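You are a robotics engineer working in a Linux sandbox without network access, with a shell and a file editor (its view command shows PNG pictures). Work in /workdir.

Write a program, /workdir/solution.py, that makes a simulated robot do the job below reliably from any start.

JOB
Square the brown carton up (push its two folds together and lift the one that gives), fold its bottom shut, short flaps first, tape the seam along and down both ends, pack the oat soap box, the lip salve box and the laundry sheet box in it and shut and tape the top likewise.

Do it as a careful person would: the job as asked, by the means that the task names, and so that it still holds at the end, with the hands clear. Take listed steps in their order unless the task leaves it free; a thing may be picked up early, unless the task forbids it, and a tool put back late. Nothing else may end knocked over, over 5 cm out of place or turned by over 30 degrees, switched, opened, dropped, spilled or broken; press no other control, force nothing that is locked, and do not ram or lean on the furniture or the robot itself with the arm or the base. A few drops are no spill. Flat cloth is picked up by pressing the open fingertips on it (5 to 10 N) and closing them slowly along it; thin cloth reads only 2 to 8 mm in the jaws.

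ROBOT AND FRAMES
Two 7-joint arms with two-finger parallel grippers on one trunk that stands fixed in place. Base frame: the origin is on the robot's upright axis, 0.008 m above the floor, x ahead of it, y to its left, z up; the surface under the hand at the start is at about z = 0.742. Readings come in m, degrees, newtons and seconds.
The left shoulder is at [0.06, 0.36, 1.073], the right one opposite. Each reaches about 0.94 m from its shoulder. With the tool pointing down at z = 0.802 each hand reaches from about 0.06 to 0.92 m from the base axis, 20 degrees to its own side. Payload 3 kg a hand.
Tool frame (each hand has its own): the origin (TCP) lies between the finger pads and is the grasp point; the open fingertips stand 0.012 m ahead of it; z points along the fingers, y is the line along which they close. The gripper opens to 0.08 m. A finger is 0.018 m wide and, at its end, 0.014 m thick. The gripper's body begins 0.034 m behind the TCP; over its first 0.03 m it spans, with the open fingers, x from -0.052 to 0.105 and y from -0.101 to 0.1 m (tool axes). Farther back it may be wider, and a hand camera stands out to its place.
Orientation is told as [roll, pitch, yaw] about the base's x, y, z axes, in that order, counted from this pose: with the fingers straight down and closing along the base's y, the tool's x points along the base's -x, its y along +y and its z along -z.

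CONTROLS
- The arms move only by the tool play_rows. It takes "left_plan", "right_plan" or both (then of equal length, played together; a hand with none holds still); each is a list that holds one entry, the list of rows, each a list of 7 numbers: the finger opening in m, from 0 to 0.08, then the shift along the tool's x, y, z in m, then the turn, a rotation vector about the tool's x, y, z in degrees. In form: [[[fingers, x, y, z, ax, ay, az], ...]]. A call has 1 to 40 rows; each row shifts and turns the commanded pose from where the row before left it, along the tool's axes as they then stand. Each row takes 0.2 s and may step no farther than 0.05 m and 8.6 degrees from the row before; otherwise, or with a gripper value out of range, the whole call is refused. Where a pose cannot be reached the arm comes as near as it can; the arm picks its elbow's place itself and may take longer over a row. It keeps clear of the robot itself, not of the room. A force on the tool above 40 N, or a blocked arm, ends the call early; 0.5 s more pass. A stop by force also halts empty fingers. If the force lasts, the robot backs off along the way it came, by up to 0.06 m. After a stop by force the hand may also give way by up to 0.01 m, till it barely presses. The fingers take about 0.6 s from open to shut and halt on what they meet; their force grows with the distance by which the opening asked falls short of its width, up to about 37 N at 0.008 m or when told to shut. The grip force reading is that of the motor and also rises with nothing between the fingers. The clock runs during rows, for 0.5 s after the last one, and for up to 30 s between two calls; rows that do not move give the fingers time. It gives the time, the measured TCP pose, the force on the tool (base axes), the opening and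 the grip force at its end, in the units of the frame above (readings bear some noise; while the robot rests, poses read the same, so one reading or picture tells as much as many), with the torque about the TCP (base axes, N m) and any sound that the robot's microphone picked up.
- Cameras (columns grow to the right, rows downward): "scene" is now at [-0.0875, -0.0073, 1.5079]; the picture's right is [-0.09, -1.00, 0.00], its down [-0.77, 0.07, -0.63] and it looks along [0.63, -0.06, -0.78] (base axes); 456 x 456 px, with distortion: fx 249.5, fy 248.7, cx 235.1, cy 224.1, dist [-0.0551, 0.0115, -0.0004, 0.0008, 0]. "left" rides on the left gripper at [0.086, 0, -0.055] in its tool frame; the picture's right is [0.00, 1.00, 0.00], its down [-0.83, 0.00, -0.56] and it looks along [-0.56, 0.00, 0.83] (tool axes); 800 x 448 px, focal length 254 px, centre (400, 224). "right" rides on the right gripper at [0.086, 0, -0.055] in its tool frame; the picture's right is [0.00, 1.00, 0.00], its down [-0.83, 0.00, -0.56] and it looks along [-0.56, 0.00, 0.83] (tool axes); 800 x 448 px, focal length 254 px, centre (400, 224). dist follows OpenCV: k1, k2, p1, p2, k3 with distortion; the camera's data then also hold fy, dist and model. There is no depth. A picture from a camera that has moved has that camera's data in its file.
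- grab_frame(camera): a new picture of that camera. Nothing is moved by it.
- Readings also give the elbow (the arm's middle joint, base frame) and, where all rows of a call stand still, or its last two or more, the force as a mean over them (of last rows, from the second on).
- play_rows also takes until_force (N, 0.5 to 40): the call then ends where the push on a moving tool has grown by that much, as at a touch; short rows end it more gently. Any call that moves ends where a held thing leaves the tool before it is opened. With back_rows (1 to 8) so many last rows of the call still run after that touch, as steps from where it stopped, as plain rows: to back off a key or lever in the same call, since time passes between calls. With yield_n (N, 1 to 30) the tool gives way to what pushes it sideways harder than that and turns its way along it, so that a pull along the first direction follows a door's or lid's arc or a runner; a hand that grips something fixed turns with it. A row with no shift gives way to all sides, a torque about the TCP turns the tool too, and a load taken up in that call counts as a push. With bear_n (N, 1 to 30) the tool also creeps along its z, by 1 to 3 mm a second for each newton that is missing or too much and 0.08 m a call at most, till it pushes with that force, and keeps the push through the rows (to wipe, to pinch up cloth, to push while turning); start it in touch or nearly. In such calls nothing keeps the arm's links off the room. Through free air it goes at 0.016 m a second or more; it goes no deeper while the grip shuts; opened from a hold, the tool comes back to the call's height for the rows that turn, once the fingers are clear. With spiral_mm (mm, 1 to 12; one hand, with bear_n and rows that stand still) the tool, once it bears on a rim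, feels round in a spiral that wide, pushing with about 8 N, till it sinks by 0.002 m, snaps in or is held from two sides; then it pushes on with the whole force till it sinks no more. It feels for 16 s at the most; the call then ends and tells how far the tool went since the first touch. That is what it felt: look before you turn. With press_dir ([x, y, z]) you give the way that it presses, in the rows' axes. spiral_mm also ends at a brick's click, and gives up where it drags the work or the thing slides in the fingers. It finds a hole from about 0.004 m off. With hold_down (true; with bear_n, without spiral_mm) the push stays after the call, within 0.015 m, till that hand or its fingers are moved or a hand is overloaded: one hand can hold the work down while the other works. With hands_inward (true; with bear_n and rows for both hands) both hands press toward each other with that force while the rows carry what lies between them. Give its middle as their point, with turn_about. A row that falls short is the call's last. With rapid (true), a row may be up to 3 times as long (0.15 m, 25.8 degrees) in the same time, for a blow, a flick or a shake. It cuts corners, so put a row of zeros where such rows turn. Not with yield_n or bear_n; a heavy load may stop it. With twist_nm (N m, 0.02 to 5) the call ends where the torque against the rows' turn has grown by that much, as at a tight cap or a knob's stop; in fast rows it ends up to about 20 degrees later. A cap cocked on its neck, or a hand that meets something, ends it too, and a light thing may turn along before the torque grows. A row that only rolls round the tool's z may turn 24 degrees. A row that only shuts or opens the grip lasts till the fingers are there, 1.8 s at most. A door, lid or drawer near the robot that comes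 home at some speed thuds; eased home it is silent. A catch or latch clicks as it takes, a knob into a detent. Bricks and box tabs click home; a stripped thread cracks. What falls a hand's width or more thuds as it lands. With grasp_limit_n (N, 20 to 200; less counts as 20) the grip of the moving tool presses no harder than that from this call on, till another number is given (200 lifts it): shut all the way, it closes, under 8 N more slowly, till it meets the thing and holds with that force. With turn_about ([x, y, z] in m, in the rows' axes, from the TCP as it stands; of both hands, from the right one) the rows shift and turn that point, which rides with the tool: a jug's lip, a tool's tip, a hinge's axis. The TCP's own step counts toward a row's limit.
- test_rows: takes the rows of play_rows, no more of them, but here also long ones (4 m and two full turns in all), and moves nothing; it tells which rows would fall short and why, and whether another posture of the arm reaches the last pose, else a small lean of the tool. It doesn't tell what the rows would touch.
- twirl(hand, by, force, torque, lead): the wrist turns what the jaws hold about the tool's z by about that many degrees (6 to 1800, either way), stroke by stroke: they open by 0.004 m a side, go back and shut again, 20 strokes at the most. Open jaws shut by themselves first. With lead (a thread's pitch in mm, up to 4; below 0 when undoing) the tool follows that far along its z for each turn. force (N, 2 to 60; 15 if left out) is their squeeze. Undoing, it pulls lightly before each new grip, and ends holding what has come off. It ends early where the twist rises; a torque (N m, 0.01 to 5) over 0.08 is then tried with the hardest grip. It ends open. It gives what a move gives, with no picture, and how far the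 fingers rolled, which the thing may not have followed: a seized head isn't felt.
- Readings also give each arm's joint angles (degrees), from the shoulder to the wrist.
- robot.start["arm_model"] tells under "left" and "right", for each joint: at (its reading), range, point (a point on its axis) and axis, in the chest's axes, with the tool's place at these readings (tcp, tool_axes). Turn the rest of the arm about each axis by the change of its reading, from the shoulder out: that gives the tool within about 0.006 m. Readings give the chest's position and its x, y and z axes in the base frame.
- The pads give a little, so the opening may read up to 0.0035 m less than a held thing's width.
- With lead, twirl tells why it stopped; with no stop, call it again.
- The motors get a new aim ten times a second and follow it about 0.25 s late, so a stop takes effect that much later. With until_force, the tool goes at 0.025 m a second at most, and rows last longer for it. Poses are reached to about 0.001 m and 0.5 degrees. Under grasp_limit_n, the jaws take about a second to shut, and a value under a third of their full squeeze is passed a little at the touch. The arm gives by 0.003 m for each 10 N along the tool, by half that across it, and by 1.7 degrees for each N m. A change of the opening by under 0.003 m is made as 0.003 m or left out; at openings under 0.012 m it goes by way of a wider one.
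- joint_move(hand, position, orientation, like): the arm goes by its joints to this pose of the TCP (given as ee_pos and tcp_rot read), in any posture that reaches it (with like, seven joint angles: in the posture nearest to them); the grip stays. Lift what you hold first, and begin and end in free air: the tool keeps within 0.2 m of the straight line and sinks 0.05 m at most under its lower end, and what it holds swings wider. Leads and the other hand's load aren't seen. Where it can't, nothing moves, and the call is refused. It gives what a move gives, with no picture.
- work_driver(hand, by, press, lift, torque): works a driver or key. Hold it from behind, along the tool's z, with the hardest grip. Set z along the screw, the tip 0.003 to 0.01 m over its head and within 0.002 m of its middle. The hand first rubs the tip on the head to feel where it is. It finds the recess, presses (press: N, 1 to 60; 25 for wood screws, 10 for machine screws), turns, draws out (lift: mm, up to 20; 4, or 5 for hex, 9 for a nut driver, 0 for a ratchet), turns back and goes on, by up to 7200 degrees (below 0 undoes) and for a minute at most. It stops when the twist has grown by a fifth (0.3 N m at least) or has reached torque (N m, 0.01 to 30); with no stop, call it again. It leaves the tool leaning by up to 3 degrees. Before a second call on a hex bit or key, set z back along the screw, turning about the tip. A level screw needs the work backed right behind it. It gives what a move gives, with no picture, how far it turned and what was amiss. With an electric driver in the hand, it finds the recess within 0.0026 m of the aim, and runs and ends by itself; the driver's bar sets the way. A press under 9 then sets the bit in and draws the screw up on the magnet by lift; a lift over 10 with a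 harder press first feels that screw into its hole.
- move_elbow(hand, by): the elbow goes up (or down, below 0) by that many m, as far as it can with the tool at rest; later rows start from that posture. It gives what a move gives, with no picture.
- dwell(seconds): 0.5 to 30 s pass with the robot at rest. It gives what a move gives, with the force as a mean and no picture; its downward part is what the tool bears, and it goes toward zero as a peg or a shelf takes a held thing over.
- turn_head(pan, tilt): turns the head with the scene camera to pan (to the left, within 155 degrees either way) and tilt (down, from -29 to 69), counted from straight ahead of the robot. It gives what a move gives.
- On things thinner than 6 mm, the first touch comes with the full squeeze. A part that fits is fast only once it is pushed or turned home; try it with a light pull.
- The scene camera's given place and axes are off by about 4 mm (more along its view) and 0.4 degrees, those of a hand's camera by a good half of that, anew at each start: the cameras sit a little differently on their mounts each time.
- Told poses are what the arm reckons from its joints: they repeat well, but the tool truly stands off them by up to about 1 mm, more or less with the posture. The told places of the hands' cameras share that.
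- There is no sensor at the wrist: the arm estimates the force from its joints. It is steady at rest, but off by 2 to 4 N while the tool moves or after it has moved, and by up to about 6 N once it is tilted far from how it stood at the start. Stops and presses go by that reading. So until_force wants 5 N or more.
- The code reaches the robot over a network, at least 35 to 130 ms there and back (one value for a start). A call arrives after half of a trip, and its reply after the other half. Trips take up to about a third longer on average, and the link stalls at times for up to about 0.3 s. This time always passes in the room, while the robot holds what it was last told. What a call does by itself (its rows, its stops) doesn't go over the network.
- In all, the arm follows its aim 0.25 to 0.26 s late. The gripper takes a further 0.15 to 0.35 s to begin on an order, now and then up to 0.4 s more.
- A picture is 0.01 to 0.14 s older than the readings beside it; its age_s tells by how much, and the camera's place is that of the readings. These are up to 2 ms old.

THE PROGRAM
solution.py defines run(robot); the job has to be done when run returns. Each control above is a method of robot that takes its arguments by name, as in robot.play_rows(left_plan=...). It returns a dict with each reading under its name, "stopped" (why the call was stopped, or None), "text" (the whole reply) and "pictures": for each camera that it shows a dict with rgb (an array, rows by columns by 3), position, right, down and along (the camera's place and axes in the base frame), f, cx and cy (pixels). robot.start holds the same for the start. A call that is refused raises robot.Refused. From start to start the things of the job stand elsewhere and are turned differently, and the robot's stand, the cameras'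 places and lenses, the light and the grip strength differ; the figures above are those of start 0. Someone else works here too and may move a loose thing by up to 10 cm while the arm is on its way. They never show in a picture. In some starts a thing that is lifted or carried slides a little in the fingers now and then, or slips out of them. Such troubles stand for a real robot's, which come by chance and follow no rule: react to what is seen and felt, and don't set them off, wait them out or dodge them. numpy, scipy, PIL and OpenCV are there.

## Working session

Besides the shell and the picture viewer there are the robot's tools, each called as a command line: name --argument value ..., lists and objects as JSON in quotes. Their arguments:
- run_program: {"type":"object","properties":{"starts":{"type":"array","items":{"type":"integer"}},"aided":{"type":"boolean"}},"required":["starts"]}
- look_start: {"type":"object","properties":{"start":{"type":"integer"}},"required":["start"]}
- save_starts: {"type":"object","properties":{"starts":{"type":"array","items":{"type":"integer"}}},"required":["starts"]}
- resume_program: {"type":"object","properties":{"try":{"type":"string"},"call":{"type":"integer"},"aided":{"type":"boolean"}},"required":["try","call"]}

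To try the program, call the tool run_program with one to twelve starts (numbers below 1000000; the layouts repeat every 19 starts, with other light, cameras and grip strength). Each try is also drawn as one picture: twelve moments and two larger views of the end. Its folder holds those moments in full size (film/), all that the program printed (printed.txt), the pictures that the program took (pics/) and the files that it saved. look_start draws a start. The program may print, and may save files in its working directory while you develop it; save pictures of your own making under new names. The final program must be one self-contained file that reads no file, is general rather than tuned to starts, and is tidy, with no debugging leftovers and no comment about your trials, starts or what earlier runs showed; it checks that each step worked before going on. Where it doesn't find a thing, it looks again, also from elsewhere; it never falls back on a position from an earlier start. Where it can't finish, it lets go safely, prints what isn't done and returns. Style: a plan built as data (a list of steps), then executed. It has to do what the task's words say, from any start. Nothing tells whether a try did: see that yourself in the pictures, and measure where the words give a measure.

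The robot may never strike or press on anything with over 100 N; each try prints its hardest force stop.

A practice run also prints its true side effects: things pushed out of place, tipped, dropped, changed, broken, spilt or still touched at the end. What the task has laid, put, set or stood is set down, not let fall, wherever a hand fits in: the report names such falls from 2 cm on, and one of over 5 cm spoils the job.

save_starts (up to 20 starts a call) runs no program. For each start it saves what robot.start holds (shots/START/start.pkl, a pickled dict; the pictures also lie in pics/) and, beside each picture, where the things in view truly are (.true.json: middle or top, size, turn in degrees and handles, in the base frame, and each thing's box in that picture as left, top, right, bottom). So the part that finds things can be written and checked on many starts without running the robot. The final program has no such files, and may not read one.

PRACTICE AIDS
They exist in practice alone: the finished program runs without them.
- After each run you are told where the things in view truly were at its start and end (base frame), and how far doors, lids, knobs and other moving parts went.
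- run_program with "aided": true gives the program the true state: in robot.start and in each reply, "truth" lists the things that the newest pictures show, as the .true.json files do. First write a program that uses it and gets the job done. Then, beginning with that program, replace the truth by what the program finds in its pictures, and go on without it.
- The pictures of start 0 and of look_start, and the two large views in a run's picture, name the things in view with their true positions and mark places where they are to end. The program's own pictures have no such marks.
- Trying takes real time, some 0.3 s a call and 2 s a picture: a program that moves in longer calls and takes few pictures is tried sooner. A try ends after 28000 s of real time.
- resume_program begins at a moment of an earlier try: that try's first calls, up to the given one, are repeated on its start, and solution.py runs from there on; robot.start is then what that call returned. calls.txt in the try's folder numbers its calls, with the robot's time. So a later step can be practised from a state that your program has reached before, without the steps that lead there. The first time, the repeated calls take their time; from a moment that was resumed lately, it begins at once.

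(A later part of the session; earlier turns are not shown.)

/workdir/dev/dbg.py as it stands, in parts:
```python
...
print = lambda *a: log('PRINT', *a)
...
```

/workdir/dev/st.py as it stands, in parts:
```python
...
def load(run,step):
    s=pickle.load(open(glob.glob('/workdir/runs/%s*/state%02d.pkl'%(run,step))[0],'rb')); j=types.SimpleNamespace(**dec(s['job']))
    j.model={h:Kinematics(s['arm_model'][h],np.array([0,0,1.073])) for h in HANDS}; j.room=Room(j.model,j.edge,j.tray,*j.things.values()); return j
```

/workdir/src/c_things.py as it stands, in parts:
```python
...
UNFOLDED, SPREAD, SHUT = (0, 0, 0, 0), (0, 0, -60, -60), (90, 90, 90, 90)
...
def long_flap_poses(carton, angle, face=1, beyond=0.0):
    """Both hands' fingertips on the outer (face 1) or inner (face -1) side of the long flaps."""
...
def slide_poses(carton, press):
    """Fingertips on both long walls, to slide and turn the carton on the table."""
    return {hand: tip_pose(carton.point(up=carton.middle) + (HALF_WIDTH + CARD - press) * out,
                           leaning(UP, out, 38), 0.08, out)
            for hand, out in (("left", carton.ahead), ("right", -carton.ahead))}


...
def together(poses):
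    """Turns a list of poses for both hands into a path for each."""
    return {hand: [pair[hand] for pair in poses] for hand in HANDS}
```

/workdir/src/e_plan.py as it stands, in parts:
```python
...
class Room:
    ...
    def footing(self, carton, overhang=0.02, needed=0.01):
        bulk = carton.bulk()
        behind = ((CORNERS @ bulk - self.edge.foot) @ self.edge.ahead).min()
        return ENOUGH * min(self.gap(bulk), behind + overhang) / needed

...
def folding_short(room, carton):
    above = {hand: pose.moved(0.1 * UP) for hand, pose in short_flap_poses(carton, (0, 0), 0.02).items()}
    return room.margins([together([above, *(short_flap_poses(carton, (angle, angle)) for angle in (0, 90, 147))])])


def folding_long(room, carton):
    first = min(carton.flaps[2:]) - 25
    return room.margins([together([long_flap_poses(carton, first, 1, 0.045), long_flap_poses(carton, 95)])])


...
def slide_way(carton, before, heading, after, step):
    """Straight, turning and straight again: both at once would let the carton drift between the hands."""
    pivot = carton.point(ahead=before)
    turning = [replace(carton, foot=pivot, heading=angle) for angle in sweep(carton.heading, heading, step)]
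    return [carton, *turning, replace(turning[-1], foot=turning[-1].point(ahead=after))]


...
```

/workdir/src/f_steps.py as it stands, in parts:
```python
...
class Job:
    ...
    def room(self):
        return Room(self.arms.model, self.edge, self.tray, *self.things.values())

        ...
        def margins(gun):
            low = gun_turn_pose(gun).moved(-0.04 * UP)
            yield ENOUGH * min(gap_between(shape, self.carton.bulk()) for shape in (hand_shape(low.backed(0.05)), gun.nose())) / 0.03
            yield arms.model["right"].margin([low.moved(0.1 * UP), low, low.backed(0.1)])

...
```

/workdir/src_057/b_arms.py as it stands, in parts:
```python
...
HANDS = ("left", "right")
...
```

```bash
cd /workdir && cat src/c_things.py
```

```text
# ---------------------------------------------------------------- the things of the job

CARD = 0.0036
HALF_LENGTH, HALF_WIDTH = 0.11, 0.0747  # the carton's inside
END = HALF_LENGTH + CARD
FLAP = 0.076
UNFOLDED, SPREAD, SHUT = (0, 0, 0, 0), (0, 0, -60, -60), (90, 90, 90, 90)
FLAT = 2.0  # the angle between the walls of the flat carton
FLAT_TOP = 2 * CARD + 2 * HALF_WIDTH * sin(FLAT)
LONG_HINGE, SHORT_HINGE = 0.051, 0.0465  # from the walls' middle
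TRAY_SIZE, TRAY_FLOOR = (0.26, 0.17, 0.01), 0.004
HANDLE_WIDTH, REEL_WIDTH = 0.022, 0.051
GUN_RESTS = {0: (0, 0.029), 90: (6.6, 0.024), 180: (2, 0.028), 270: (21.5, 0.052)}  # by roll: pitch, height of the grip
ROLLER = np.array([-0.179, -0.033, 0.0])  # the tape gun's roller, in the axes of the hand that holds it
ROLLER_RADIUS, SIDE_PLATE = 0.012, 0.031  # from the roller's middle
TAB = (0.01, 0.029, 0.0465)  # so far below the lid the roller presses the tape onto the end walls
PAD_LEAN = 14  # fingers that lean more than this meet the card with their slippery shells, not their pads


class Colour(NamedTuple):
    """Hue, saturation and brightness, each as the four corners of a trapezoid."""
    hue: tuple
    saturation: tuple
    value: tuple = (0.05, 0.25, 1.0, 1.1)


BROWN = Colour((8, 20, 38, 50), (0.2, 0.5, 1.0, 1.1))
RED = Colour((-24, -12, 12, 19), (0.45, 0.62, 1.0, 1.1))
YELLOW = Colour((32, 42, 58, 68), (0.35, 0.7, 1.0, 1.1))
PINK = Colour((-55, -40, 2, 16), (0.15, 0.3, 0.52, 0.66))
BLUE = Colour((190, 205, 238, 255), (0.15, 0.42, 1.0, 1.1))
DARK = Colour((-181, -180, 180, 181), (-0.1, 0.0, 1.0, 1.1), (-0.1, 0.0, 0.12, 0.45))
GUN = "tape gun"
BOXES = {"oat soap box": ((0.088, 0.055, 0.032), YELLOW),
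         "lip salve box": ((0.075, 0.050, 0.022), PINK),
         "laundry sheet box": ((0.105, 0.052, 0.030), BLUE)}


@dataclass(frozen=True)
class Thing:
    """Something on the table: the point under it and the azimuth of its `ahead` axis."""
    foot: np.ndarray
    heading: float

    @property
    def ahead(self):
        return level(self.heading)

    @property
    def right(self):
        return level(self.heading - 90)

    def point(self, right=0.0, ahead=0.0, up=0.0):
        return self.foot + right * self.right + ahead * self.ahead + up * UP

    def block(self, middle, size, twist=0):
        axes = np.array([level(self.heading + twist - 90), level(self.heading + twist), UP])
        return [self.point(*middle), *(axes * np.array(size)[:, None] / 2)]

    def near(self, other):
        return norm((self.foot - other.foot)[:2]) < 0.006 and abs(wrap(self.heading - other.heading)) < 3

    def varied(self, change):
        """The thing moved by x, y, z and turned."""
        return replace(self, foot=self.foot + change[:3], heading=self.heading + change[3])


@dataclass(frozen=True)
class Box(Thing):
    size: tuple  # along `ahead`, along `right`, upward
    name: str = None

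    @property
    def colour(self):
        return BOXES[self.name][1]

    def shape(self):
        length, width, height = self.size
        return np.array([self.block((0, 0, height / 2), (width, length, height))])

    def paint(self):
        """The parts that have its colour: a stripe on each side of the label."""
        length, width, height = self.size
        return np.array([self.block((side * width, 0, 0.85 * height), (0.3 * width, length, 0.3 * height))
                         for side in (-0.35, 0.35)])

    def headroom(self):
        """The space that a hand passes through to take it."""
        return np.array([self.block((0, 0, 0.17), (0.21, 0.12, 0.28))])


@dataclass(frozen=True)
class Gun(Thing):
    """`foot` is under the place where it is gripped, `ahead` is toward the roller."""
    roll: int = 0  # about its handle, from lying on its side plate
    colour = RED

    def posed(self, *blocks):
        pitch, height = GUN_RESTS[self.roll]
        spin, middles = turn(self.right, pitch) @ turn(self.ahead, self.roll), np.eye(4, 1)
        return (np.array(blocks) - middles * self.foot) @ spin.T + middles * self.point(up=height)

    def shape(self):
        """Its handle, its reel of tape and, unless it lies on that, its side plate."""
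        reel = [self.block((-0.026, 0.075, 0), (0.108, 0.029, 0.048), twist) for twist in range(0, 180, 30)]
        plate = [self.block((right, ahead, -0.0275), (width, length, 0.003), twist) for right, ahead, width, length, twist in
                 ((-0.012, 0.056, 0.056, 0.12, 0), (0.006, 0.072, 0.034, 0.15, -5), (0.001, 0.131, 0.036, 0.085, -42))
                 if self.roll]
        return self.posed(self.block((0, -0.051, 0), (0.021, 0.128, 0.031 if self.roll % 180 else 0.026)), *reel, *plate)

    def hub(self):
        return self.shape()[1, 0]

    def paint(self):
        hub = [self.block((-0.026, 0.075, 0.025), (0.064, 0.027, 0.002), twist) for twist in range(0, 180, 45)]
        return self.shape()[:1] if self.roll else np.vstack([self.shape()[:1], self.posed(*hub)])

    def headroom(self):
        return np.array([self.block((0, 0, 0.18), (0.21, 0.07, 0.26)), self.block((0, -0.01, 0.19), (0.1, 0.2, 0.24))])

    def nose(self):
        return self.posed(self.block((0.01, 0.155, 0), (0.03, 0.09, 0.058), -45))


@dataclass(frozen=True)
class Carton(Thing):
    """Its long walls run along `right`. Lying, its bottom flaps point against `ahead`."""
    stance: str  # "lying" on a long wall, "inverted" or "upright"
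    corner: float = 90.0  # angle between the walls
    flaps: tuple = UNFOLDED  # the upper ones, folded inward: left, right, near, far
    colour = BROWN

    @property
    def middle(self):
        """Height of the walls' middle when it stands."""
        return LONG_HINGE + (FLAP if self.stance == "inverted" else CARD / 2)

    @property
    def lid(self):
        """Height of the shut flaps' upper face."""
        return self.middle + LONG_HINGE + CARD / 2

    def middle_point(self):
        if self.stance == "lying":
            return self.point(HALF_WIDTH * cos(self.corner), 0, CARD + HALF_WIDTH * sin(self.corner))
        return self.point(up=self.middle)

    def shape(self):
        """For each side its wall, its upper and its lower flap."""
        u, centre = self.right, self.middle_point()
        tube, across = (-self.ahead, UP) if self.stance == "lying" else (UP, self.ahead)
        short, end = u * cos(self.corner) + across * sin(self.corner), u * sin(self.corner) - across * cos(self.corner)
        sides = [(sign * HALF_LENGTH * u, sign * end, HALF_WIDTH * short, SHORT_HINGE) for sign in (-1, 1)]
        sides += [(sign * HALF_WIDTH * short, sign * across, HALF_LENGTH * u, LONG_HINGE) for sign in (-1, 1)]
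        blocks = []
        for (offset, out, span, hinge), upper in zip(sides, self.flaps):
            wall = centre + offset + CARD / 2 * out
            blocks.append([wall, span, hinge * tube, CARD / 2 * out])
            for way, angle in ((tube, upper), (-tube, 90 if self.stance == "upright" else 0)):
                half = FLAP / 2 * (way * cos(angle) - out * sin(angle))
                blocks.append([wall + hinge * way + half, span, half, CARD / 2 * (out * cos(angle) + way * sin(angle))])
        return np.array(blocks)

    paint = shape

    def bulk(self):
        """One block round it all."""
        axes = np.array([self.right, self.ahead, UP])
        corners = (CORNERS @ self.shape() - self.foot) @ axes.T
        low, high = corners.min((0, 1)), corners.max((0, 1))
        return np.array([self.block((low + high) / 2, high - low)])

    def varied(self, change):
        """Further entries of `change` are for the corner and the flaps."""
        return replace(super().varied(change), corner=self.corner + change[4], flaps=tuple(self.flaps + change[5:]))


# ---------------------------------------------------------------- poses of the hands at these things

def drag_pose(carton, depth):
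    """The right hand's pads on the middle of the flat carton."""
    return tip_pose(carton.point(HALF_WIDTH, up=FLAT_TOP - depth), turn(UP, carton.heading) @ FINGERS_DOWN, 0.08, UP)


def stop_pose(carton, corner, press):
    """The left fingertips at the lying carton's left fold; as the wall rises, they climb it and lean away from it."""
    height = np.interp(corner, [40, 80], [0.0032, 0.058])
    wall = max(0.0, height - CARD - CARD * cos(corner)) * cos(corner) / sin(corner) - CARD * sin(corner)
    axes = leaning(UP, -carton.right, max(8, corner - 50))
    return Pose(carton.point(-HALF_LENGTH + wall + press, up=height) - axes @ [-0.009, 0, 0.012], axes, 0.06)


def lift_pose(carton, corner, press):
    """The edges of the right fingertips in the crease of the right fold."""
    crease = carton.point(HALF_LENGTH, up=CARD) + turn(-carton.ahead, corner) @ (
        (2 * HALF_WIDTH - press) * carton.right - 0.001 * UP)
    axes = leaning(UP, -carton.right, -12)
    return Pose(crease - axes @ [0.009, 0, 0.012], axes, 0.05)


def fold_poses(carton, corner, press):
    return {"left": stop_pose(carton, corner, press), "right": lift_pose(carton, corner, press)}


def cradle_pose(carton, corner, press):
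    """The right hand astride the raised fold: one finger beside it, the other bearing on the top by `press`."""
    lean, opening = 20, 0.055
    overlap = opening * sin(lean) - CARD - CARD * cos(corner)
    fold = carton.point(HALF_LENGTH + 2 * HALF_WIDTH * cos(corner) + CARD * sin(corner), 0,
                        2 * CARD + 2 * HALF_WIDTH * sin(corner))
    tip = fold - overlap * min(sin(lean) / cos(lean), cos(corner) / sin(corner)) * carton.right - (opening * sin(lean) + press) * UP
    axes = turn(carton.ahead, lean) @ turn(UP, carton.heading) @ FINGERS_DOWN
    return Pose(tip + axes @ [0, opening / 2, -0.012], axes, opening)


def stand_up_path(carton, spot):
    """Left hand pinching the lying carton's upper bottom flap, then tipping it up onto `spot`."""
    u, v = carton.right, carton.ahead
    half_wall = HALF_WIDTH * (u * cos(carton.corner) + UP * sin(carton.corner))
    middle = carton.point(up=CARD) + half_wall
    grip = half_wall + CARD / 2 * UP - (LONG_HINGE + 0.058) * v - 0.04 * u
    slant = np.interp(carton.heading, [-20, 15], [0, 18])
    axes = tool_axes(v * cos(slant) + u * sin(slant), -u)
    path = [Pose(middle + grip, axes, 0.0)]
    for tip in sweep(0, 90, 10):
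        spin = turn(UP, (spot.heading - carton.heading) * (tip / 90) ** 2) @ turn(-u, tip)
        place = middle + (spot.foot - middle) * [1, 1, 0] * sin(tip)
        rise = (middle - carton.foot)[2] * (cos(tip) - 1) + (LONG_HINGE + FLAP) * sin(tip) + 0.045
        path.append(Pose(place + rise * UP + spin @ grip, spin @ axes, 0.0))
    return path + [path[-1].moved(-0.044 * UP)]


def short_flap_poses(carton, angles, gap=0.0):
    """Each hand's inner finger on the outside of its short flap, the two folded by these angles."""
    leans = np.interp(angles[0], [110, 140], [28, 12]), np.interp(angles[1], [30, 90], [-10, 0])
    poses = {}
    for hand, out, angle, lean in zip(HANDS, (-carton.right, carton.right), angles, leans):
        axes = tool_axes(-UP * cos(lean) - out * sin(lean), np.cross(out, UP))
        inward = UP * sin(lean) - out * cos(lean)
        along, normal = UP * cos(angle) - out * sin(angle), out * cos(angle) + UP * sin(angle)
        tip = (carton.point(up=carton.middle + SHORT_HINGE) + HALF_LENGTH * out
               + np.interp(angle, [0, 60], [0.062, 0.04]) * along
               + (CARD / 2 + gap + 0.007 * abs(inward @ normal)) * normal)
        poses[hand] = Pose(tip - 0.047 * inward - 0.012 * axes[:, 2], axes, 0.08)
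    return poses


def long_flap_poses(carton, angle, face=1, beyond=0.0):
    """Both hands' fingertips on the outer (face 1) or inner (face -1) side of the long flaps."""
    poses = {}
    lean = np.interp(angle, [-60, 0], [35, 28]) if face > 0 else 18
    radius = beyond + (np.interp(angle, [-50, 0, 45, 90], [0.06, 0.055, 0.055, 0.045]) if face > 0 else 0.056)
    for hand, out in (("left", carton.ahead), ("right", -carton.ahead)):
        along, normal = UP * cos(angle) - out * sin(angle), face * (out * cos(angle) + UP * sin(angle))
        hinge = carton.point(up=carton.middle + LONG_HINGE) + (HALF_WIDTH + CARD / 2) * out
        poses[hand] = tip_pose(hinge + radius * along + CARD / 2 * normal, leaning(UP, out, lean), 0.07, normal)
    return poses


def slide_poses(carton, press):
    """Fingertips on both long walls, to slide and turn the carton on the table."""
    return {hand: tip_pose(carton.point(up=carton.middle) + (HALF_WIDTH + CARD - press) * out,
                           leaning(UP, out, 38), 0.08, out)
            for hand, out in (("left", carton.ahead), ("right", -carton.ahead))}


def roll_poses(carton, height, press, roll):
    """Pads pressing on the long walls: the right hand rolls the carton, the left one is its pivot."""
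    v = carton.ahead
    reach = HALF_WIDTH + CARD - press
    rolled = leaning(-v, turn(v, roll) @ -UP, -PAD_LEAN * cos(roll))
    return {"left": tip_pose(carton.point(0, reach, height - 0.007), leaning(v, UP, PAD_LEAN), 0.0, v),
            "right": tip_pose(carton.point(0, -reach, height), rolled, 0.08, -v)}


def straddle_pose(carton, depth):
    """Left hand with a finger on each long flap, near the end where the tape comes last."""
    return tip_pose(carton.point(-0.07, up=carton.lid - depth), leaning(UP, carton.right, -25), 0.07, UP)


def steady_pose(carton, depth, lean):
    """Left hand on the far flap's outer part, out of the gun's way."""
    return tip_pose(carton.point(0, 0.058, carton.lid - depth), leaning(UP, carton.ahead, lean), 0.08, UP)


def gun_grip_pose(gun):
    """At its handle; where it stands on an edge, at the top of its reel."""
    handle = gun.point(0, -0.028 * (gun.roll == 180), GUN_RESTS[gun.roll][1])
    return Pose(gun.hub() + 0.04 * UP if gun.roll % 180 else handle, turn(UP, gun.heading) @ FINGERS_DOWN, 0.0)


def gun_turn_pose(gun):
    """Holds a fallen gun so that, set down and let go, it comes to rest a quarter turn nearer to its side plate."""
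    spot, pitch, roll = {90: ((-0.055, 0.075), 0, -52), 180: ((-0.05, 0.04), -21, 80), 270: ((0, 0.075), 0, 52)}[gun.roll]
    return Pose(gun.point(*spot, 0.135), turn(gun.right, pitch) @ turn(gun.ahead, roll) @ gun_grip_pose(gun).axes, 0.0)


def roller_pose(carton, along, height, pitch):
    """Right hand with the gun's roller in the seam's plane, `height` over the lid, the handle raised by `pitch`."""
    axes = tool_axes(carton.ahead, UP * sin(pitch) - carton.right * cos(pitch))
    return Pose(carton.point(along, up=carton.lid + height) - axes @ ROLLER, axes, 0.0)


def gun_approach(carton):
    """The gun's way to the far end. It may have sagged in the fingers: its side plate, swung onto the long wall, rights it."""
    wall = HALF_WIDTH + CARD + SIDE_PLATE
    stations = ((0.08, wall, 0.04), (0.08, wall + 0.01, 0.04), (0.08, wall + 0.01, -0.035),
                (END + 0.03, 0, -0.03), (END + 0.03, 0, TAB[-1]), (END + 0.02, 0, TAB[-1]))
    poses = [roller_pose(carton, along, -down, 80).moved(-aside * carton.ahead) for along, aside, down in stations]
    swung = poses[1]._replace(axes=turn(carton.right, -20) @ poses[1].axes)
    return [swung.moved(0.04 * UP - 0.03 * carton.ahead), swung, *poses]


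def box_pose(box, side, opening=0.0):
    """A hand at the box's top, tilted so that its camera, to `side` along the box, clears the carton's rim."""
    return Pose(box.point(0, side * 0.004, box.size[2] - 0.002), leaning(UP, side * box.ahead, -18), opening)


def view_pose(target, side, distance, height):
    """Puts a hand's camera `distance` to this side of the target, which it then sees clear of its fingers."""
    eye = np.append((target + distance * level(side))[:2], height)
    lean = np.degrees(np.arctan2(distance, height - target[2])) - 20
    axes = leaning(UP, level(side), lean)
    return Pose(eye - axes @ [0.086, 0, -0.055], axes, 0.08)


def together(poses):
    """Turns a list of poses for both hands into a path for each."""
    return {hand: [pair[hand] for pair in poses] for hand in HANDS}
```

```bash
cd /workdir && cat src/b_arms.py && cat dev/e50.py && cat dev/st.py && cat mk.py
```

```text
# ---------------------------------------------------------------- arms

HANDS = ("left", "right")
SHOULDER = {"left": np.array([0.06, 0.36, 1.073]), "right": np.array([0.06, -0.36, 1.073])}
OTHER = {"left": "right", "right": "left"}
ARM_THICKNESS = 0.115


def from_shoulder(hand, place):
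    """The level vector from a shoulder to a place."""
    return (place - SHOULDER[hand]) * [1, 1, 0]


def raised(hand, pose, height):
    """The pose lifted to this height, and drawn in where the arm would get too long for that."""
    wrist = norm(from_shoulder(hand, pose.backed(0.21).place))
    rise = max(0.0, height - pose.place[2])
    return pose.moved(rise * UP - unit(from_shoulder(hand, pose.place)) * np.clip(wrist - 0.72, 0, rise / 3))


def hand_shape(pose):
    """Fingertips, finger links, palm, motor, the wrist's grip, wrist and, last, the camera."""
    side = pose.opening / 2
    parts = [((0, sign * (side + 0.007), -0.002), (0.009, 0.007, 0.014)) for sign in (-1, 1)]
    parts += [((0, sign * (side + 0.017), -0.026), (0.011, 0.015, 0.012)) for sign in (-1, 1)]
    parts += [((0, 0, -0.07), (0.028, 0.102, 0.036)), ((-0.04, 0, -0.065), (0.012, 0.03, 0.018)),
              ((-0.055, 0, -0.13), (0.033, 0.03, 0.02)), ((0, 0, -0.2), (0.046, 0.046, 0.094)),
              ((0.087, 0, -0.075), (0.018, 0.024, 0.025))]
    return np.array([[pose.place + pose.axes @ middle, *(pose.axes * half).T] for middle, half in parts])


class Kinematics:
    """Model of one arm, to tell beforehand how far a path stays from the joints' ends."""

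    def __init__(self, model, chest):
        self.zero = np.radians(model["at"])
        self.low, self.high = np.radians(model["range"]).T
        self.points = np.array(model["point"]) + chest
        self.axes = unit(np.array(model["axis"], float))
        self.tcp = np.array(model["tcp"]) + chest
        self.tool = Rotation.from_matrix(np.array(model["tool_axes"]).T).as_matrix()
        self.cross = np.array([np.cross(np.eye(3), axis) for axis in self.axes])

    def forward(self, joints):
        """Tool place and axes, joint points and joint axes for a batch of postures."""
        spin, shift = np.tile(np.eye(3), (len(joints), 1, 1)), np.zeros((len(joints), 3))
        points, axes = [], []
        for i, cross in enumerate(self.cross):
            points.append(spin @ self.points[i] + shift)
            axes.append(spin @ self.axes[i])
            angle = (joints[:, i] - self.zero[i])[:, None, None]
            spin = spin @ (np.eye(3) + np.sin(angle) * cross + (1 - np.cos(angle)) * (cross @ cross))
            shift = points[-1] - spin @ self.points[i]
        return spin @ self.tcp + shift, spin @ self.tool, np.stack(points, 1), np.stack(axes, 1)

    def solve(self, pose, joints, rounds):
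        """Brings a batch of postures to the pose; gives them and their margins (below 0: falls short)."""
        middle, half = (self.low + self.high) / 2, (self.high - self.low) / 2
        for remaining in range(rounds, -1, -1):
            place, tool, points, axes = self.forward(joints)
            twist = Rotation.from_matrix(pose.axes @ tool.transpose(0, 2, 1)).as_rotvec()
            error = np.hstack([pose.place - place, 0.3 * twist])[..., None]
            if not remaining:
                break
            transposed = np.concatenate([np.cross(axes, place[:, None] - points), 0.3 * axes], 2)
            jacobian = transposed.transpose(0, 2, 1)
            ease = (-0.1 * (((joints - middle) / half) ** 5 + joints * np.eye(7)[2]) * (remaining > 3))[..., None]
            damped = jacobian @ transposed + 2e-4 * np.eye(6)
            step = (ease + transposed @ np.linalg.solve(damped, error - jacobian @ ease))[..., 0]
            step /= np.maximum(1, np.abs(step).max(1, keepdims=True) / 0.4)
            joints = np.clip(joints + step, self.low, self.high)
        miss = norm(error[..., 0])
        margin = np.degrees(np.minimum(joints - self.low, self.high - joints).min(1))
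        bend = np.degrees(joints[:, 3])  # the elbow is to be neither straight nor folded, and above the work
        margin = np.min([margin, (bend - 30) * 0.6, 168 - bend, (points[:, 3, 2] - 1.0) * 300], 0)
        return joints, np.where(miss < 0.002, margin, -1000 * miss)

    def follow(self, path, joints=None):
        """The postures along a path and its least margin, from the given posture or else with the elbow up."""
        if joints is None:
            swing = azimuth(path[0].backed(0.2).place - self.points[0]) * self.axes[0, 2]
            seeds = [(swing, 20, 0, 110, roll, 60, spin) for roll in (0, -120, 120) for spin in (-150, -45, 60)]
            joints, least = self.solve(path[0], np.radians(seeds), 30)
        else:
            joints, least = np.radians([joints]), np.full(1, np.inf)
        postures = [joints]
        for start, goal in zip(path, path[1:]):
            for pose in subdivide(start, goal, steps_between(start, goal, 0.05, 12)):
                joints, margin = self.solve(pose, joints, 7)
                least = np.minimum(least, margin)
            postures.append(joints)
        return np.array(postures)[:, np.argmax(least)], least.max()

    def margin(self, path, joints=None):
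        return self.follow(path, joints)[1]

    def balls(self, postures):
        """For each posture, the middles of balls that fill the elbow and forearm, and of those that fill the hand."""
        place, tool, points, axes = self.forward(postures)
        back = axes[:, 4] * np.sign(self.axes[4] @ (self.points[3] - self.points[4]))
        inward = -axes[:, 5] * np.sign(self.axes[5, 1] * self.points[0, 1])
        arm = [points[:, 3] + aside * axes[:, 3] for aside in (-0.055, 0.055)]
        arm += [points[:, 5] + along * back + aside * inward for along, aside in ((0, 0), (0, 0.06), (0.1, 0.06), (0.2, 0.02), (0.3, 0))]
        hand = [place + tool @ point for point in ((0, -0.05, -0.07), (0, 0.05, -0.07), (0.05, 0, -0.07), (0, 0, -0.16), (0, 0, -0.25))]
        return np.stack(arm, 1), np.stack(hand, 1)


def arm_gap(models, postures):
    """Least room between either arm and the other arm or its hand, the two going through their postures in step."""
    (left_arm, left_hand), (right_arm, right_hand) = (models[hand].balls(postures[hand]) for hand in HANDS)
    pairs = (left_arm, right_arm), (left_arm, right_hand), (left_hand, right_arm)
    return min(norm(left[:, :, None] - right[:, None]).min() for left, right in pairs) - ARM_THICKNESS


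class Arms:
    """Moves the hands through poses given in the base frame."""

    def __init__(self, robot):
        self.robot = robot
        self.reading = robot.start
        chest = np.array(robot.start["chest position"])
        self.model = {hand: Kinematics(robot.start["arm_model"][hand], chest) for hand in HANDS}
        self.aim = {hand: self.pose(hand) for hand in HANDS}

    def pose(self, hand):
        axes = Rotation.from_euler("xyz", self.reading[hand + "_tcp_rot"], degrees=True).as_matrix()
        return Pose(np.array(self.reading[hand + "_ee_pos"]), axes @ FINGERS_DOWN, self.opening(hand))

    def opening(self, hand):
        return float(np.clip(self.reading[hand + "_width"], 0, 0.08))

    def holds(self, hand, width):
        """Whether the shut fingers rest on something of this width."""
        return self.aim[hand].opening == 0 and max(0.0008, width - 0.005) < self.opening(hand) < width + 0.004

    def joints(self, hand):
        return self.reading[hand + "_joint angles"]

    def force(self, hand):
        return np.array(self.reading[hand + "_wrist_force"])

    def heard(self, sound):
        return any(line.startswith("heard") and sound in line for line in self.reading["text"].splitlines())

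    def wait(self, seconds):
        self.reading = self.robot.dwell(seconds=seconds)

    def rows(self, hand, poses):
        rows = []
        for pose in poses:
            last, self.aim[hand] = self.aim[hand], pose
            shift = last.axes.T @ (pose.place - last.place)
            rows.append([float(pose.opening), *shift.tolist(), *turn_between(last.axes, pose.axes).tolist()])
        return rows

    def move(self, paths, step=0.04, angle=8.0, **options):
        """Moves hands in step through their poses; tells whether a touch that was asked for ended it."""
        paths = {hand: path if isinstance(path, list) else [path] for hand, path in paths.items()}
        tracks = {hand: [self.aim[hand]] for hand in paths}
        for i in range(max(map(len, paths.values()))):
            goals = {hand: path[min(i, len(path) - 1)] for hand, path in paths.items()}
            count = max(steps_between(tracks[hand][-1], goals[hand], step, angle) for hand in paths)
            for hand in paths:
                tracks[hand] += subdivide(tracks[hand][-1], goals[hand], count)
        for first in range(1, max(map(len, tracks.values())), 40):
            plans = {hand + "_plan": [self.rows(hand, tracks[hand][first:first + 40])] for hand in paths}
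            self.reading = self.robot.play_rows(**plans, **options)
            text, stopped = self.reading["text"], self.reading["stopped"]
            short = [hand for hand in paths if hand + " hand out of reach" in text]
            for hand in paths if stopped else short:
                self.aim[hand] = self.pose(hand).opened(self.aim[hand].opening)
            if stopped and "as was asked" in stopped:
                return True
            if stopped or short:
                raise Trouble(stopped or f"the {short[0]} hand could not reach its pose")
        return False

    def shift(self, shifts, **options):
        return self.move({hand: self.aim[hand].moved(shift) for hand, shift in shifts.items()}, **options)

    def grip(self, hand, opening, **options):
        self.move({hand: self.aim[hand].opened(opening)}, **options)
        return self.opening(hand)

    def route(self, hand, goal, height):
        """Way to a pose: up to `height`, across with the wrist turned the way that it can go, and down."""
        start = self.aim[hand]
        first, last = raised(hand, start, height), raised(hand, goal, height)
        (tilt, yaw), (end_tilt, end_yaw) = tilt_and_yaw(start.axes), tilt_and_yaw(goal.axes)
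        short_way = wrap(end_yaw - yaw)
        routes = [[first, *(Pose(first.place + (last.place - first.place) * share,
                                 turn(tilt + (end_tilt - tilt) * share, 1) @ turn(UP, yaw + spin * share) @ FINGERS_DOWN,
                                 goal.opening) for share in np.linspace(0, 1, 7)[1:]), goal]
                  for spin in (short_way, short_way - np.copysign(360, short_way))]
        return max(routes, key=lambda path: self.model[hand].margin([start, *path], self.joints(hand)))

    def carry(self, hand, goal, height):
        self.move({hand: self.route(hand, goal, height)})

    def swing(self, hand, goal, posture):
        """Goes by the joints, which, unlike rows, leaves the elbow no room to drift."""
        angles = Rotation.from_matrix(goal.axes @ FINGERS_DOWN).as_euler("xyz", degrees=True)
        try:
            self.reading = self.robot.joint_move(hand=hand, position=goal.place.tolist(), orientation=angles.tolist(),
                                                 like=np.degrees(posture).tolist())
        except self.robot.Refused:
            return self.carry(hand, goal, 0)
        stopped = self.reading["stopped"]
        self.aim[hand] = (self.pose(hand) if stopped else goal).opened(self.aim[hand].opening)
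        if stopped:
            raise Trouble(stopped)

    def travel(self, goals, height):
        """Takes empty hands up to `height`, across, first the one that makes way for the other, and down."""
        goals = {hand: goal for hand, goal in goals.items() if steps_between(self.aim[hand], goal, 0.001, 0.5) > 1}
        if any(self.aim[hand].place[2] < height for hand in goals):
            self.move({hand: raised(hand, self.aim[hand], height) for hand in goals})
        above = {hand: raised(hand, goal, height) for hand, goal in goals.items()}
        now = {hand: np.radians([self.joints(hand)]) for hand in HANDS}
        ways = {hand: np.linspace(now[hand][0], self.model[hand].follow([goals[hand], above[hand]])[0][-1], 5)[1:]
                for hand in goals}
        for hand in sorted(goals, key=lambda hand: -arm_gap(self.model, {**now, hand: ways[hand]})):
            self.swing(hand, above[hand], ways[hand][-1])
        if any(goal.place[2] < height or goal.opening != self.aim[hand].opening for hand, goal in goals.items()):
            self.move(goals)


exec(open('dev/st.py').read())
j=load('071_start59',13)
for x,y,h in ((.595,-.3,79),(.595,-.3,70),(.57,-.187,70),(.57,-.187,60),(.57,-.25,70),(.55,-.25,60),(.556,-.371,70),(.56,-.3,60)):
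    c=replace(j.carton,foot=np.array([x,y,j.table]),heading=h,flaps=UNFOLDED)
    print(x,y,h,np.round([j.room.footing(c),*folding_short(j.room,c)]),np.round(list(folding_long(j.room,c))),np.round(list(j.room.margins([together([long_flap_poses(c,16,-1,0.1),long_flap_poses(c,-35,-1)])]))))
# st.py: load(run, step) -> job-like namespace, offline
import glob,pickle,sys,types
exec(''.join(open(f).read() for f in sorted(glob.glob('/workdir/src/*.py'))))
np.set_printoptions(precision=3,suppress=True,linewidth=200)
def dec(v):
    if isinstance(v,tuple) and len(v) and isinstance(v[0],str) and v[0]=='@': return globals()[v[1]](**dec(v[2]))
    if isinstance(v,dict): return {k:dec(x) for k,x in v.items()}
    return v
def load(run,step):
    s=pickle.load(open(glob.glob('/workdir/runs/%s*/state%02d.pkl'%(run,step))[0],'rb')); j=types.SimpleNamespace(**dec(s['job']))
    j.model={h:Kinematics(s['arm_model'][h],np.array([0,0,1.073])) for h in HANDS}; j.room=Room(j.model,j.edge,j.tray,*j.things.values()); return j
import sys,pickle,base64,glob
# mk.py mode [first last [run]]
mode=sys.argv[1]; first=int(sys.argv[2]) if len(sys.argv)>2 else 0; last=int(sys.argv[3]) if len(sys.argv)>3 else 99
R=lambda f:open('/workdir/'+f).read()
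st='';call=0
if first:
    d=glob.glob('/workdir/runs/%s*'%sys.argv[4])[0]; b=open(d+'/state%02d.pkl'%first,'rb').read(); st=base64.b64encode(b).decode(); call=pickle.loads(b)['call']; print('resume',d.split('/')[-1],call)
import os
call=int(os.environ.get('CALL',call))
head='\nRETRY,FIRST,LAST,CALL0,STATE=%s,%d,%d,%d,%r\n'%(os.environ.get('RETRY','0'),first,last,call,st)
if mode=='truth': s=R('src/a_base.py')+R('src/b_arms.py')+R('src/c_things.py')+R('dev/truth_eyes.py')+R('src/f_steps.py')+head+R('dev/dbg.py')+R('dev/run_truth.py')
else:
    s=''.join(open(f).read() for f in sorted(glob.glob('/workdir/src/*.py')))
    if mode=='dev': s+=head+R('dev/dbg.py')+(R(os.environ['X']) if 'X' in os.environ else '')+R('dev/run_dev.py')
open('/workdir/solution.py','w').write(s); compile(s,'solution.py','exec')
```

```bash
cd /workdir && export OMP_NUM_THREADS=1 && cat > dev/e51.py <<'E'
exec(open('dev/st.py').read())
j=load('071_start59',13)
c0=j.carton; room=j.room
print(c0, j.edge, j.things, j.tray)
def guard(room,c):
    return room.margins([{h:[long_flap_poses(c,16,-1,0.045)[h],long_flap_poses(c,-35,-1)[h]]} for h in HANDS])
steps = np.arange(-0.16, 0.17, 0.04)
res=[]
for slide in product(steps, range(40, 95, 10), steps):
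    way = slide_way(replace(c0, flaps=UNFOLDED), *slide, 25)
    f=room.footing(way[-1]); f2=min([room.footing(p,needed=0.005) for p in way[1:-1]])
    if min(f,f2)<0: continue
    fs=min(folding_short(room,way[-1]))
    if fs<-5: continue
    sl=list(room.margins([together([slide_poses(place, -0.02) for place in way])]))
    g=min(guard(room,way[-1])); fl=min(folding_long(room,way[-1]))
    res.append((min(f,f2,fs,*sl),np.round(slide,2),way[-1].foot[:2],np.round([f,f2,fs]),np.round(sl),round(g),round(fl)))
for r in sorted(res,key=lambda r:-r[0])[:40]: print(*r)
E
time python3 dev/e51.py
```

```text
Carton(foot=array([ 0.595, -0.3  ,  0.757]), heading=np.float64(78.86268649502394), stance='upright', corner=np.float64(93.36707265331027), flaps=(np.float64(0.0), np.float64(0.0), np.float64(-57.61796558962479), np.float64(-59.902267008731364))) Thing(foot=array([ 0.34 , -0.336,  0.757]), heading=-4) {'tape gun': Gun(foot=array([ 0.559, -0.662,  0.757]), heading=np.float64(9.200530268087793), roll=0)} Box(foot=array([0.576, 0.092, 0.757]), heading=np.float64(-61.33267735534383), size=(0.26, 0.17, 0.01), name=None)
7.559607162620226 [ 0.08 70.   -0.16] [ 0.556 -0.372] [70.  8.  8.] [ 50.  17.  32. 122.] -23 -9
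6.583717300379988 [ 0.04 60.   -0.12] [ 0.543 -0.365] [82.  7. 24.] [ 38.   7.  24. 119.] -25 -19
6.583717300379988 [ 0.04 60.   -0.08] [ 0.563 -0.33 ] [56.  7. 23.] [ 38.  11.  25. 119.] -14 -2
2.3571408642650282 [ 0.   70.   -0.12] [ 0.554 -0.413] [59. 38.  2.] [ 34.   3.  34. 122.] -51 -43
0.73599728921174 [ 0.04 70.   -0.16] [ 0.548 -0.411] [58. 23.  1.] [ 35.   8.  33. 122.] -47 -33
-3.6953008536544374 [ 0.04 70.   -0.12] [ 0.562 -0.374] [61. 23. -4.] [ 47.  16.  33. 122.] -27 -14
-5.544990363639669 [ 0.   60.   -0.08] [ 0.555 -0.369] [63. 21. 23.] [ 50.  -6.  26. 121.] -37 -26
-12.469470463943559 [-0.16 90.    0.16] [ 0.564 -0.297] [83. 46. -3.] [-12. -10.  40. 122.] 25 30
-20.31593753254794 [ 0.   60.   -0.12] [ 0.535 -0.404] [47. 21. 17.] [ 50. -20.  26. 121.] -49 -43
-21.22555495733244 [ 0.04 50.   -0.16] [ 0.5   -0.383] [62.  3. 28.] [  1. -21.  14. 116.] -31 -23
-21.225554957332683 [ 0.04 50.   -0.12] [ 0.525 -0.353] [97.  3. 28.] [  1. -21.  16. 116.] -24 -18
-21.225554957332683 [ 0.04 50.   -0.04] [ 0.577 -0.291] [37.  3. 29.] [  1. -21.  22. 116.] -15 -15
-21.22555495733285 [ 0.04 50.   -0.08] [ 0.551 -0.322] [72.  3. 29.] [  1. -21.  19. 116.] -19 -12
-21.79069751405846 [-0.04 60.   -0.04] [ 0.567 -0.374] [45. 36.  7.] [ 51. -22.  28. 122.] -44 -38
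-28.94184477725335 [-0.04 60.   -0.08] [ 0.547 -0.409] [40. 36. 19.] [ 51. -29.  28. 114.] -58 -48
-40.28295649590964 [-0.04 60.   -0.12] [ 0.527 -0.443] [18. 36. -2.] [ 43. -40.  28. 122.] -71 -62
-41.07783683814334 [ 0.   50.   -0.12] [ 0.518 -0.392] [74. 18. 27.] [ 14. -41.  17. 118.] -46 -40
-41.07783683814334 [ 0.   50.   -0.08] [ 0.543 -0.361] [79. 18. 27.] [ 14. -41.  19. 118.] -40 -34
-41.07783683814334 [ 0.   50.   -0.04] [ 0.569 -0.331] [44. 18. 26.] [ 14. -41.  22. 118.] -36 -33
-41.13912629581236 [-0.08 60.   -0.04] [ 0.559 -0.413] [33. 51. 15.] [ 38. -41.  30. 114.] -68 -59
-42.77972782729104 [ 0.   50.   -0.16] [ 0.492 -0.423] [54. 18.  1.] [ 14. -43.  16. 115.] -53 -46
-50.99175606490543 [-0.08 60.   -0.08] [ 0.539 -0.448] [ 4. 51. 10.] [ 25. -51.  30. 122.] -80 -75
-53.5221529939471 [-0.04 50.   -0.04] [ 0.561 -0.37 ] [52. 33. 25.] [ 26. -54.  22. 114.] -57 -53
-53.5221529939471 [-0.04 50.    0.  ] [ 0.587 -0.339] [16. 33.  4.] [ 26. -54.  25. 114.] -54 -52
-54.680109639031514 [-0.04 50.   -0.08] [ 0.536 -0.401] [61. 33. 25.] [ 26. -55.  20. 114.] -63 -56
-56.553267565529104 [-0.04 50.   -0.12] [ 0.51  -0.431] [60. 33. 23.] [ 26. -57.  19. 122.] -69 -63
-61.45256164063623 [ 0.04 40.   -0.16] [ 0.48  -0.364] [35.  6. 31.] [-61. -61.   6. 110.] -24 -25
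-61.45256164063623 [ 0.04 40.   -0.12] [ 0.511 -0.338] [78.  6. 34.] [-61. -61.  10. 110.] -24 -31
-61.45256164063623 [ 0.04 40.   -0.08] [ 0.541 -0.312] [92.  6. 35.] [-61. -61.  14. 110.] -27 -37
-61.45256164063623 [ 0.04 40.   -0.04] [ 0.572 -0.287] [49.  6. 35.] [-61. -61.  19. 110.] -31 -45
-61.45256164063623 [ 0.04 40.    0.  ] [ 0.603 -0.261] [ 6.  6. 36.] [-61. -61.  24. 109.] -38 -55
-71.22858987468413 [-0.08 50.    0.  ] [ 0.579 -0.379] [24. 48. 17.] [ 36. -71.  25. 115.] -74 -71
-71.79441706016519 [-0.08 50.   -0.04] [ 0.554 -0.409] [39. 48. 23.] [ 36. -72.  23. 118.] -78 -75
-72.24298621981957 [ 0.   40.   -0.16] [ 0.472 -0.403] [28. 21. 31.] [-49. -72.   7. 112.] -48 -47
-72.24298621981957 [ 0.   40.   -0.12] [ 0.503 -0.377] [71. 21. 33.] [-49. -72.  10. 112.] -47 -50
-72.24298621981957 [ 0.   40.   -0.08] [ 0.534 -0.352] [100.  21.  34.] [-49. -72.  14. 112.] -48 -53
-72.24298621981957 [ 0.   40.   -0.04] [ 0.564 -0.326] [57. 21. 34.] [-49. -72.  18. 112.] -51 -59
-74.92714039602977 [-0.08 50.   -0.08] [ 0.528 -0.44 ] [31. 48. 20.] [ 36. -75.  22. 114.] -85 -79
-77.10515668014695 [ 0. 40.  0.] [ 0.595 -0.3  ] [14. 21. 35.] [-49. -77.  23. 112.] -55 -67
-79.69503762496029 [-0.08 50.   -0.12] [ 0.502 -0.471] [33. 48. 10.] [ 36. -80.  22. 118.] -92 -87
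real	0m16.944s
user	0m16.738s
sys	0m0.068s
```

```bash
cd /workdir && grep -v "^ *call\|^$" runs/071_start59*/printed.txt | grep -i "step\|could not\|carton\|slide" | tail -50 | cut -c1-200
```

```text
(no output)
```

```bash
cd /workdir && export OMP_NUM_THREADS=1 && cat dev/sf.py | head -30; python3 dev/sf.py 071 063 2>&1 | cut -c1-220 | head -30; sed -n 1,158p src/a_base.py | grep -n -A4 "^def sweep"; cat dev/e28.py; cat two.sh
```

```text
import sys,glob,re
import os; A='STEP %s '%os.environ.get('S',13); B='STEP %d '%(int(os.environ.get('S',13))+1)
for a in sys.argv[1:]:
  for d in sorted(glob.glob('/workdir/runs/%s*'%a)):
    try: s=open(d+'/log.txt').read()
    except: continue
    if A not in s: continue
    s=s[s.index(A):]; s=s.split(B)[0]; out=[]
    for l in s.split('\n'):
        m=re.search(r'SEE \d+ carton r0.25 true .* f(\S+) err',l)
        if m and (not out or out[-1]!=m[1]): out.append(m[1])
        if 'passed its limit' in l and l[0]==' ': out.append('STOP')
    print(d[14:],*out[:6])
071_start57 0,0,6,6 0,0,-6,-6 STOP 72,54,-3,-6 90,88,4,-6
071_start59 0,0,6,6
071_start60 0,0,6,6 0,0,-6,-6 86,90,-3,-6
071_start61 0,0,6,6 0,0,-6,-6 88,88,5,-6
071_start62 -0,0,6,6 -0,0,-6,-6 86,88,-3,-6
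071_start63 0,0,6,6 0,0,-6,-6 85,90,-3,-6
071_start64 0,0,6,6 0,0,-6,-6 STOP 67,47,1,-6 89,88,3,-6
071_start65 86,88,-59,-59
063_start52 0,0,6,6 0,0,-6,-6 86,88,-2,-6
063_start53 89,86,-60,-60
063_start54 0,0,6,6 0,0,-6,-6 87,87,3,-6
063_start56 88,88,-60,-59
063_start58 -0,0,6,6 -0,0,-6,-6 87,89,-4,-6
72:def sweep(first, last, step):
73-    return np.linspace(first, last, int(np.ceil(abs(last - first) / step)) + 1)
74-
75-
76-class Pose(NamedTuple):
for f in ('off2','tr','draw','top'): exec(open('dev/%s.py'%f).read())
def room_of(o,n=0): return Room(K,o['edge'],o['tray'],o['gun'],*[o[b] for b in BOXES][n:])
_choose=choose; INFO=['']
def choose(options,margins,favour=0):
    t0=time.time(); o=_choose(options,margins,favour); t=time.time()-t0; v=list(margins(o)); INFO[0]=('m%.0f#%d'%(min(v),np.argmin(v)) if min(v)<14 else '')+(' %.0fs'%t if t>3 else ''); return o
D=lambda c:'%.0f,%.0f,%d'%(*c.foot[:2]*100,c.heading)
def gunway(o,c):
    g=o['gun']; grip=gun_grip_pose(g); A=Arms.__new__(Arms); A.model=K; A.aim={'right':grip.moved(0.1*UP)}; q=np.degrees(K['right'].follow([A.aim['right']])[0][0]); A.reading={'right_joint angles':q}
    T=[A.aim['right']]
    for p in A.route('right',gun_approach(c)[0],o['zt']+c.lid)+gun_approach(c)[1:2]: T+=subdivide(T[-1],p,2)
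    P=(outline_points(np.vstack([g.shape(),g.nose()]))-grip.place)@grip.axes
    P=np.vstack([P,P@turn([0,1,0],19).T]); W=[np.vstack([p.place+P@p.axes.T,outline_points(hand_shape(p))]) for p in T]
    return ' [z%d c%d m%d]'%(1000*(min(w[:,2].min() for w in W)-o['zt']),1000*min(outside(replace(c,flaps=SHUT).bulk(),w) for w in W),K['right'].margin(T,q))
if __name__=='__main__':
  for k in map(int,sys.argv[1:]):
    o=layout(k); R=room_of(o); s='%2d'%k; c=o['carton']
    g=plan_drag(R,c); g=g[-1] if g else c; s+=' drag %s %s'%('-' if g is c else '%s %d'%(((g.middle_point()-c.middle_point())[:2]*100).round(),g.heading-c.heading),INFO[0])
    c=plan_spot(R,replace(g,corner=90)); s+='|spot %s %s'%(D(c),INFO[0])
    for nm,ch,n in (('s',folding_short,0),('l',folding_long,0),('tape',taping,0),('roll',rolling,0),('p1',packing,0),('p2',packing,1),('p3',packing,2),('s',folding_short,3),('l',folding_long,3),('tape',taping,3)):
        if nm=='p1': c=replace(c,stance='upright')
        R=room_of(o,n); sl=plan_slide(R,c,ch)
        if sl: c=replace(slide_way(c,*sl,25)[-1],flaps=UNFOLDED)
        if ch is packing: c=replace(c,flaps=SPREAD); nm+=packing_hand(R.boxes[0],c)[0][0].upper()
        if ch is taping: INFO[0]+=gunway(o,c)
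        if sl or INFO[0] or 'R' in nm: s+='|%s %s %s'%(nm,D(c) if sl else '-',INFO[0])
    print(s,flush=True)
export OMP_NUM_THREADS=1; (python3 $1 0 1 2 3 4 5 6 7 8 9 > /tmp/a.txt 2>&1 &  python3 $1 10 11 12 13 14 15 16 17 18 > /tmp/b.txt 2>&1; wait); cat /tmp/a.txt /tmp/b.txt
```

```bash
cd /workdir && cat lg.sh; grep -n "STEP\|Could not\|TROUBLE" runs/071_start64/log.txt | cut -c1-160 | head -40
```

```text
#!/bin/bash
# lg.sh run first last
D=$(ls -d runs/${1}* | tail -1); [ -d runs/$1 ] && D=runs/$1
awk -v a=${2:-0} -v b=${3:-9999} '/^ [0-9]/{c=$1} /^   SEE/{c=$2} c>=a&&c<=b' $D/log.txt | { [ -n "$Q" ] && cat || sed 's/ q [-0-9,]*//g'; } | sed 's/the force on the tool//; s/heard: //; s/^ *//' | cut -c1-200
1:STEP 0 find the flat carton call 0 t0
6:STEP 1 feel how high the table is call 5 t5
13:STEP 2 find the table's edge, the tape gun and the boxes call 12 t15
21:STEP 3 push the carton's folds together and lift one call 14 t20
54:STEP 4 square the carton up call 46 t90
73:STEP 5 stand the carton bottom up call 63 t140
89:STEP 6 fold the bottom's short flaps call 78 t168
103:STEP 7 fold the bottom's long flaps call 91 t206
117:STEP 8 tape the bottom's seam along and down both ends call 105 t235
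229:TROUBLE 8 #215 tape the tape does not hold all along
230:PRINT Could not tape the bottom's seam along and down both ends: the tape does not hold all along
240:STEP 8 tape the bottom's seam along and down both ends call 228 t439
330:STEP 9 turn the carton over call 313 t590
356:STEP 10 pack the oat soap box call 338 t645
398:STEP 11 pack the lip salve box call 384 t735
418:STEP 12 pack the laundry sheet box call 404 t778
473:STEP 13 fold the top's short flaps call 464 t908
516:TROUBLE 13 #510 fold_short_flaps stopped in row 25 (right hand): the force on the tool passed its limit at 42 N (the readings are from after the stop); the 
517:PRINT Could not fold the top's short flaps: stopped in row 25 (right hand): the force on the tool passed its limit at 42 N (the readings are from after the 
530:STEP 13 fold the top's short flaps call 525 t1021
544:STEP 14 fold the top's long flaps call 538 t1058
558:STEP 15 tape the top's seam along and down both ends call 552 t1090
685:TROUBLE 15 #677 tape the tape does not hold all along
686:PRINT Could not tape the top's seam along and down both ends: the tape does not hold all along
696:STEP 15 tape the top's seam along and down both ends call 690 t1312
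832:TROUBLE 15 #822 tape look_at_carton look the carton is not to be seen
833:PRINT Could not tape the top's seam along and down both ends: the carton is not to be seen
854:PRINT Could not tape the top's seam along and down both ends: the carton is not to be seen
875:PRINT Could not tape the top's seam along and down both ends: the carton is not to be seen
896:PRINT Could not tape the top's seam along and down both ends: the carton is not to be seen
917:PRINT Could not tape the top's seam along and down both ends: the carton is not to be seen
938:PRINT Could not tape the top's seam along and down both ends: the carton is not to be seen
959:PRINT Could not tape the top's seam along and down both ends: the carton is not to be seen
```

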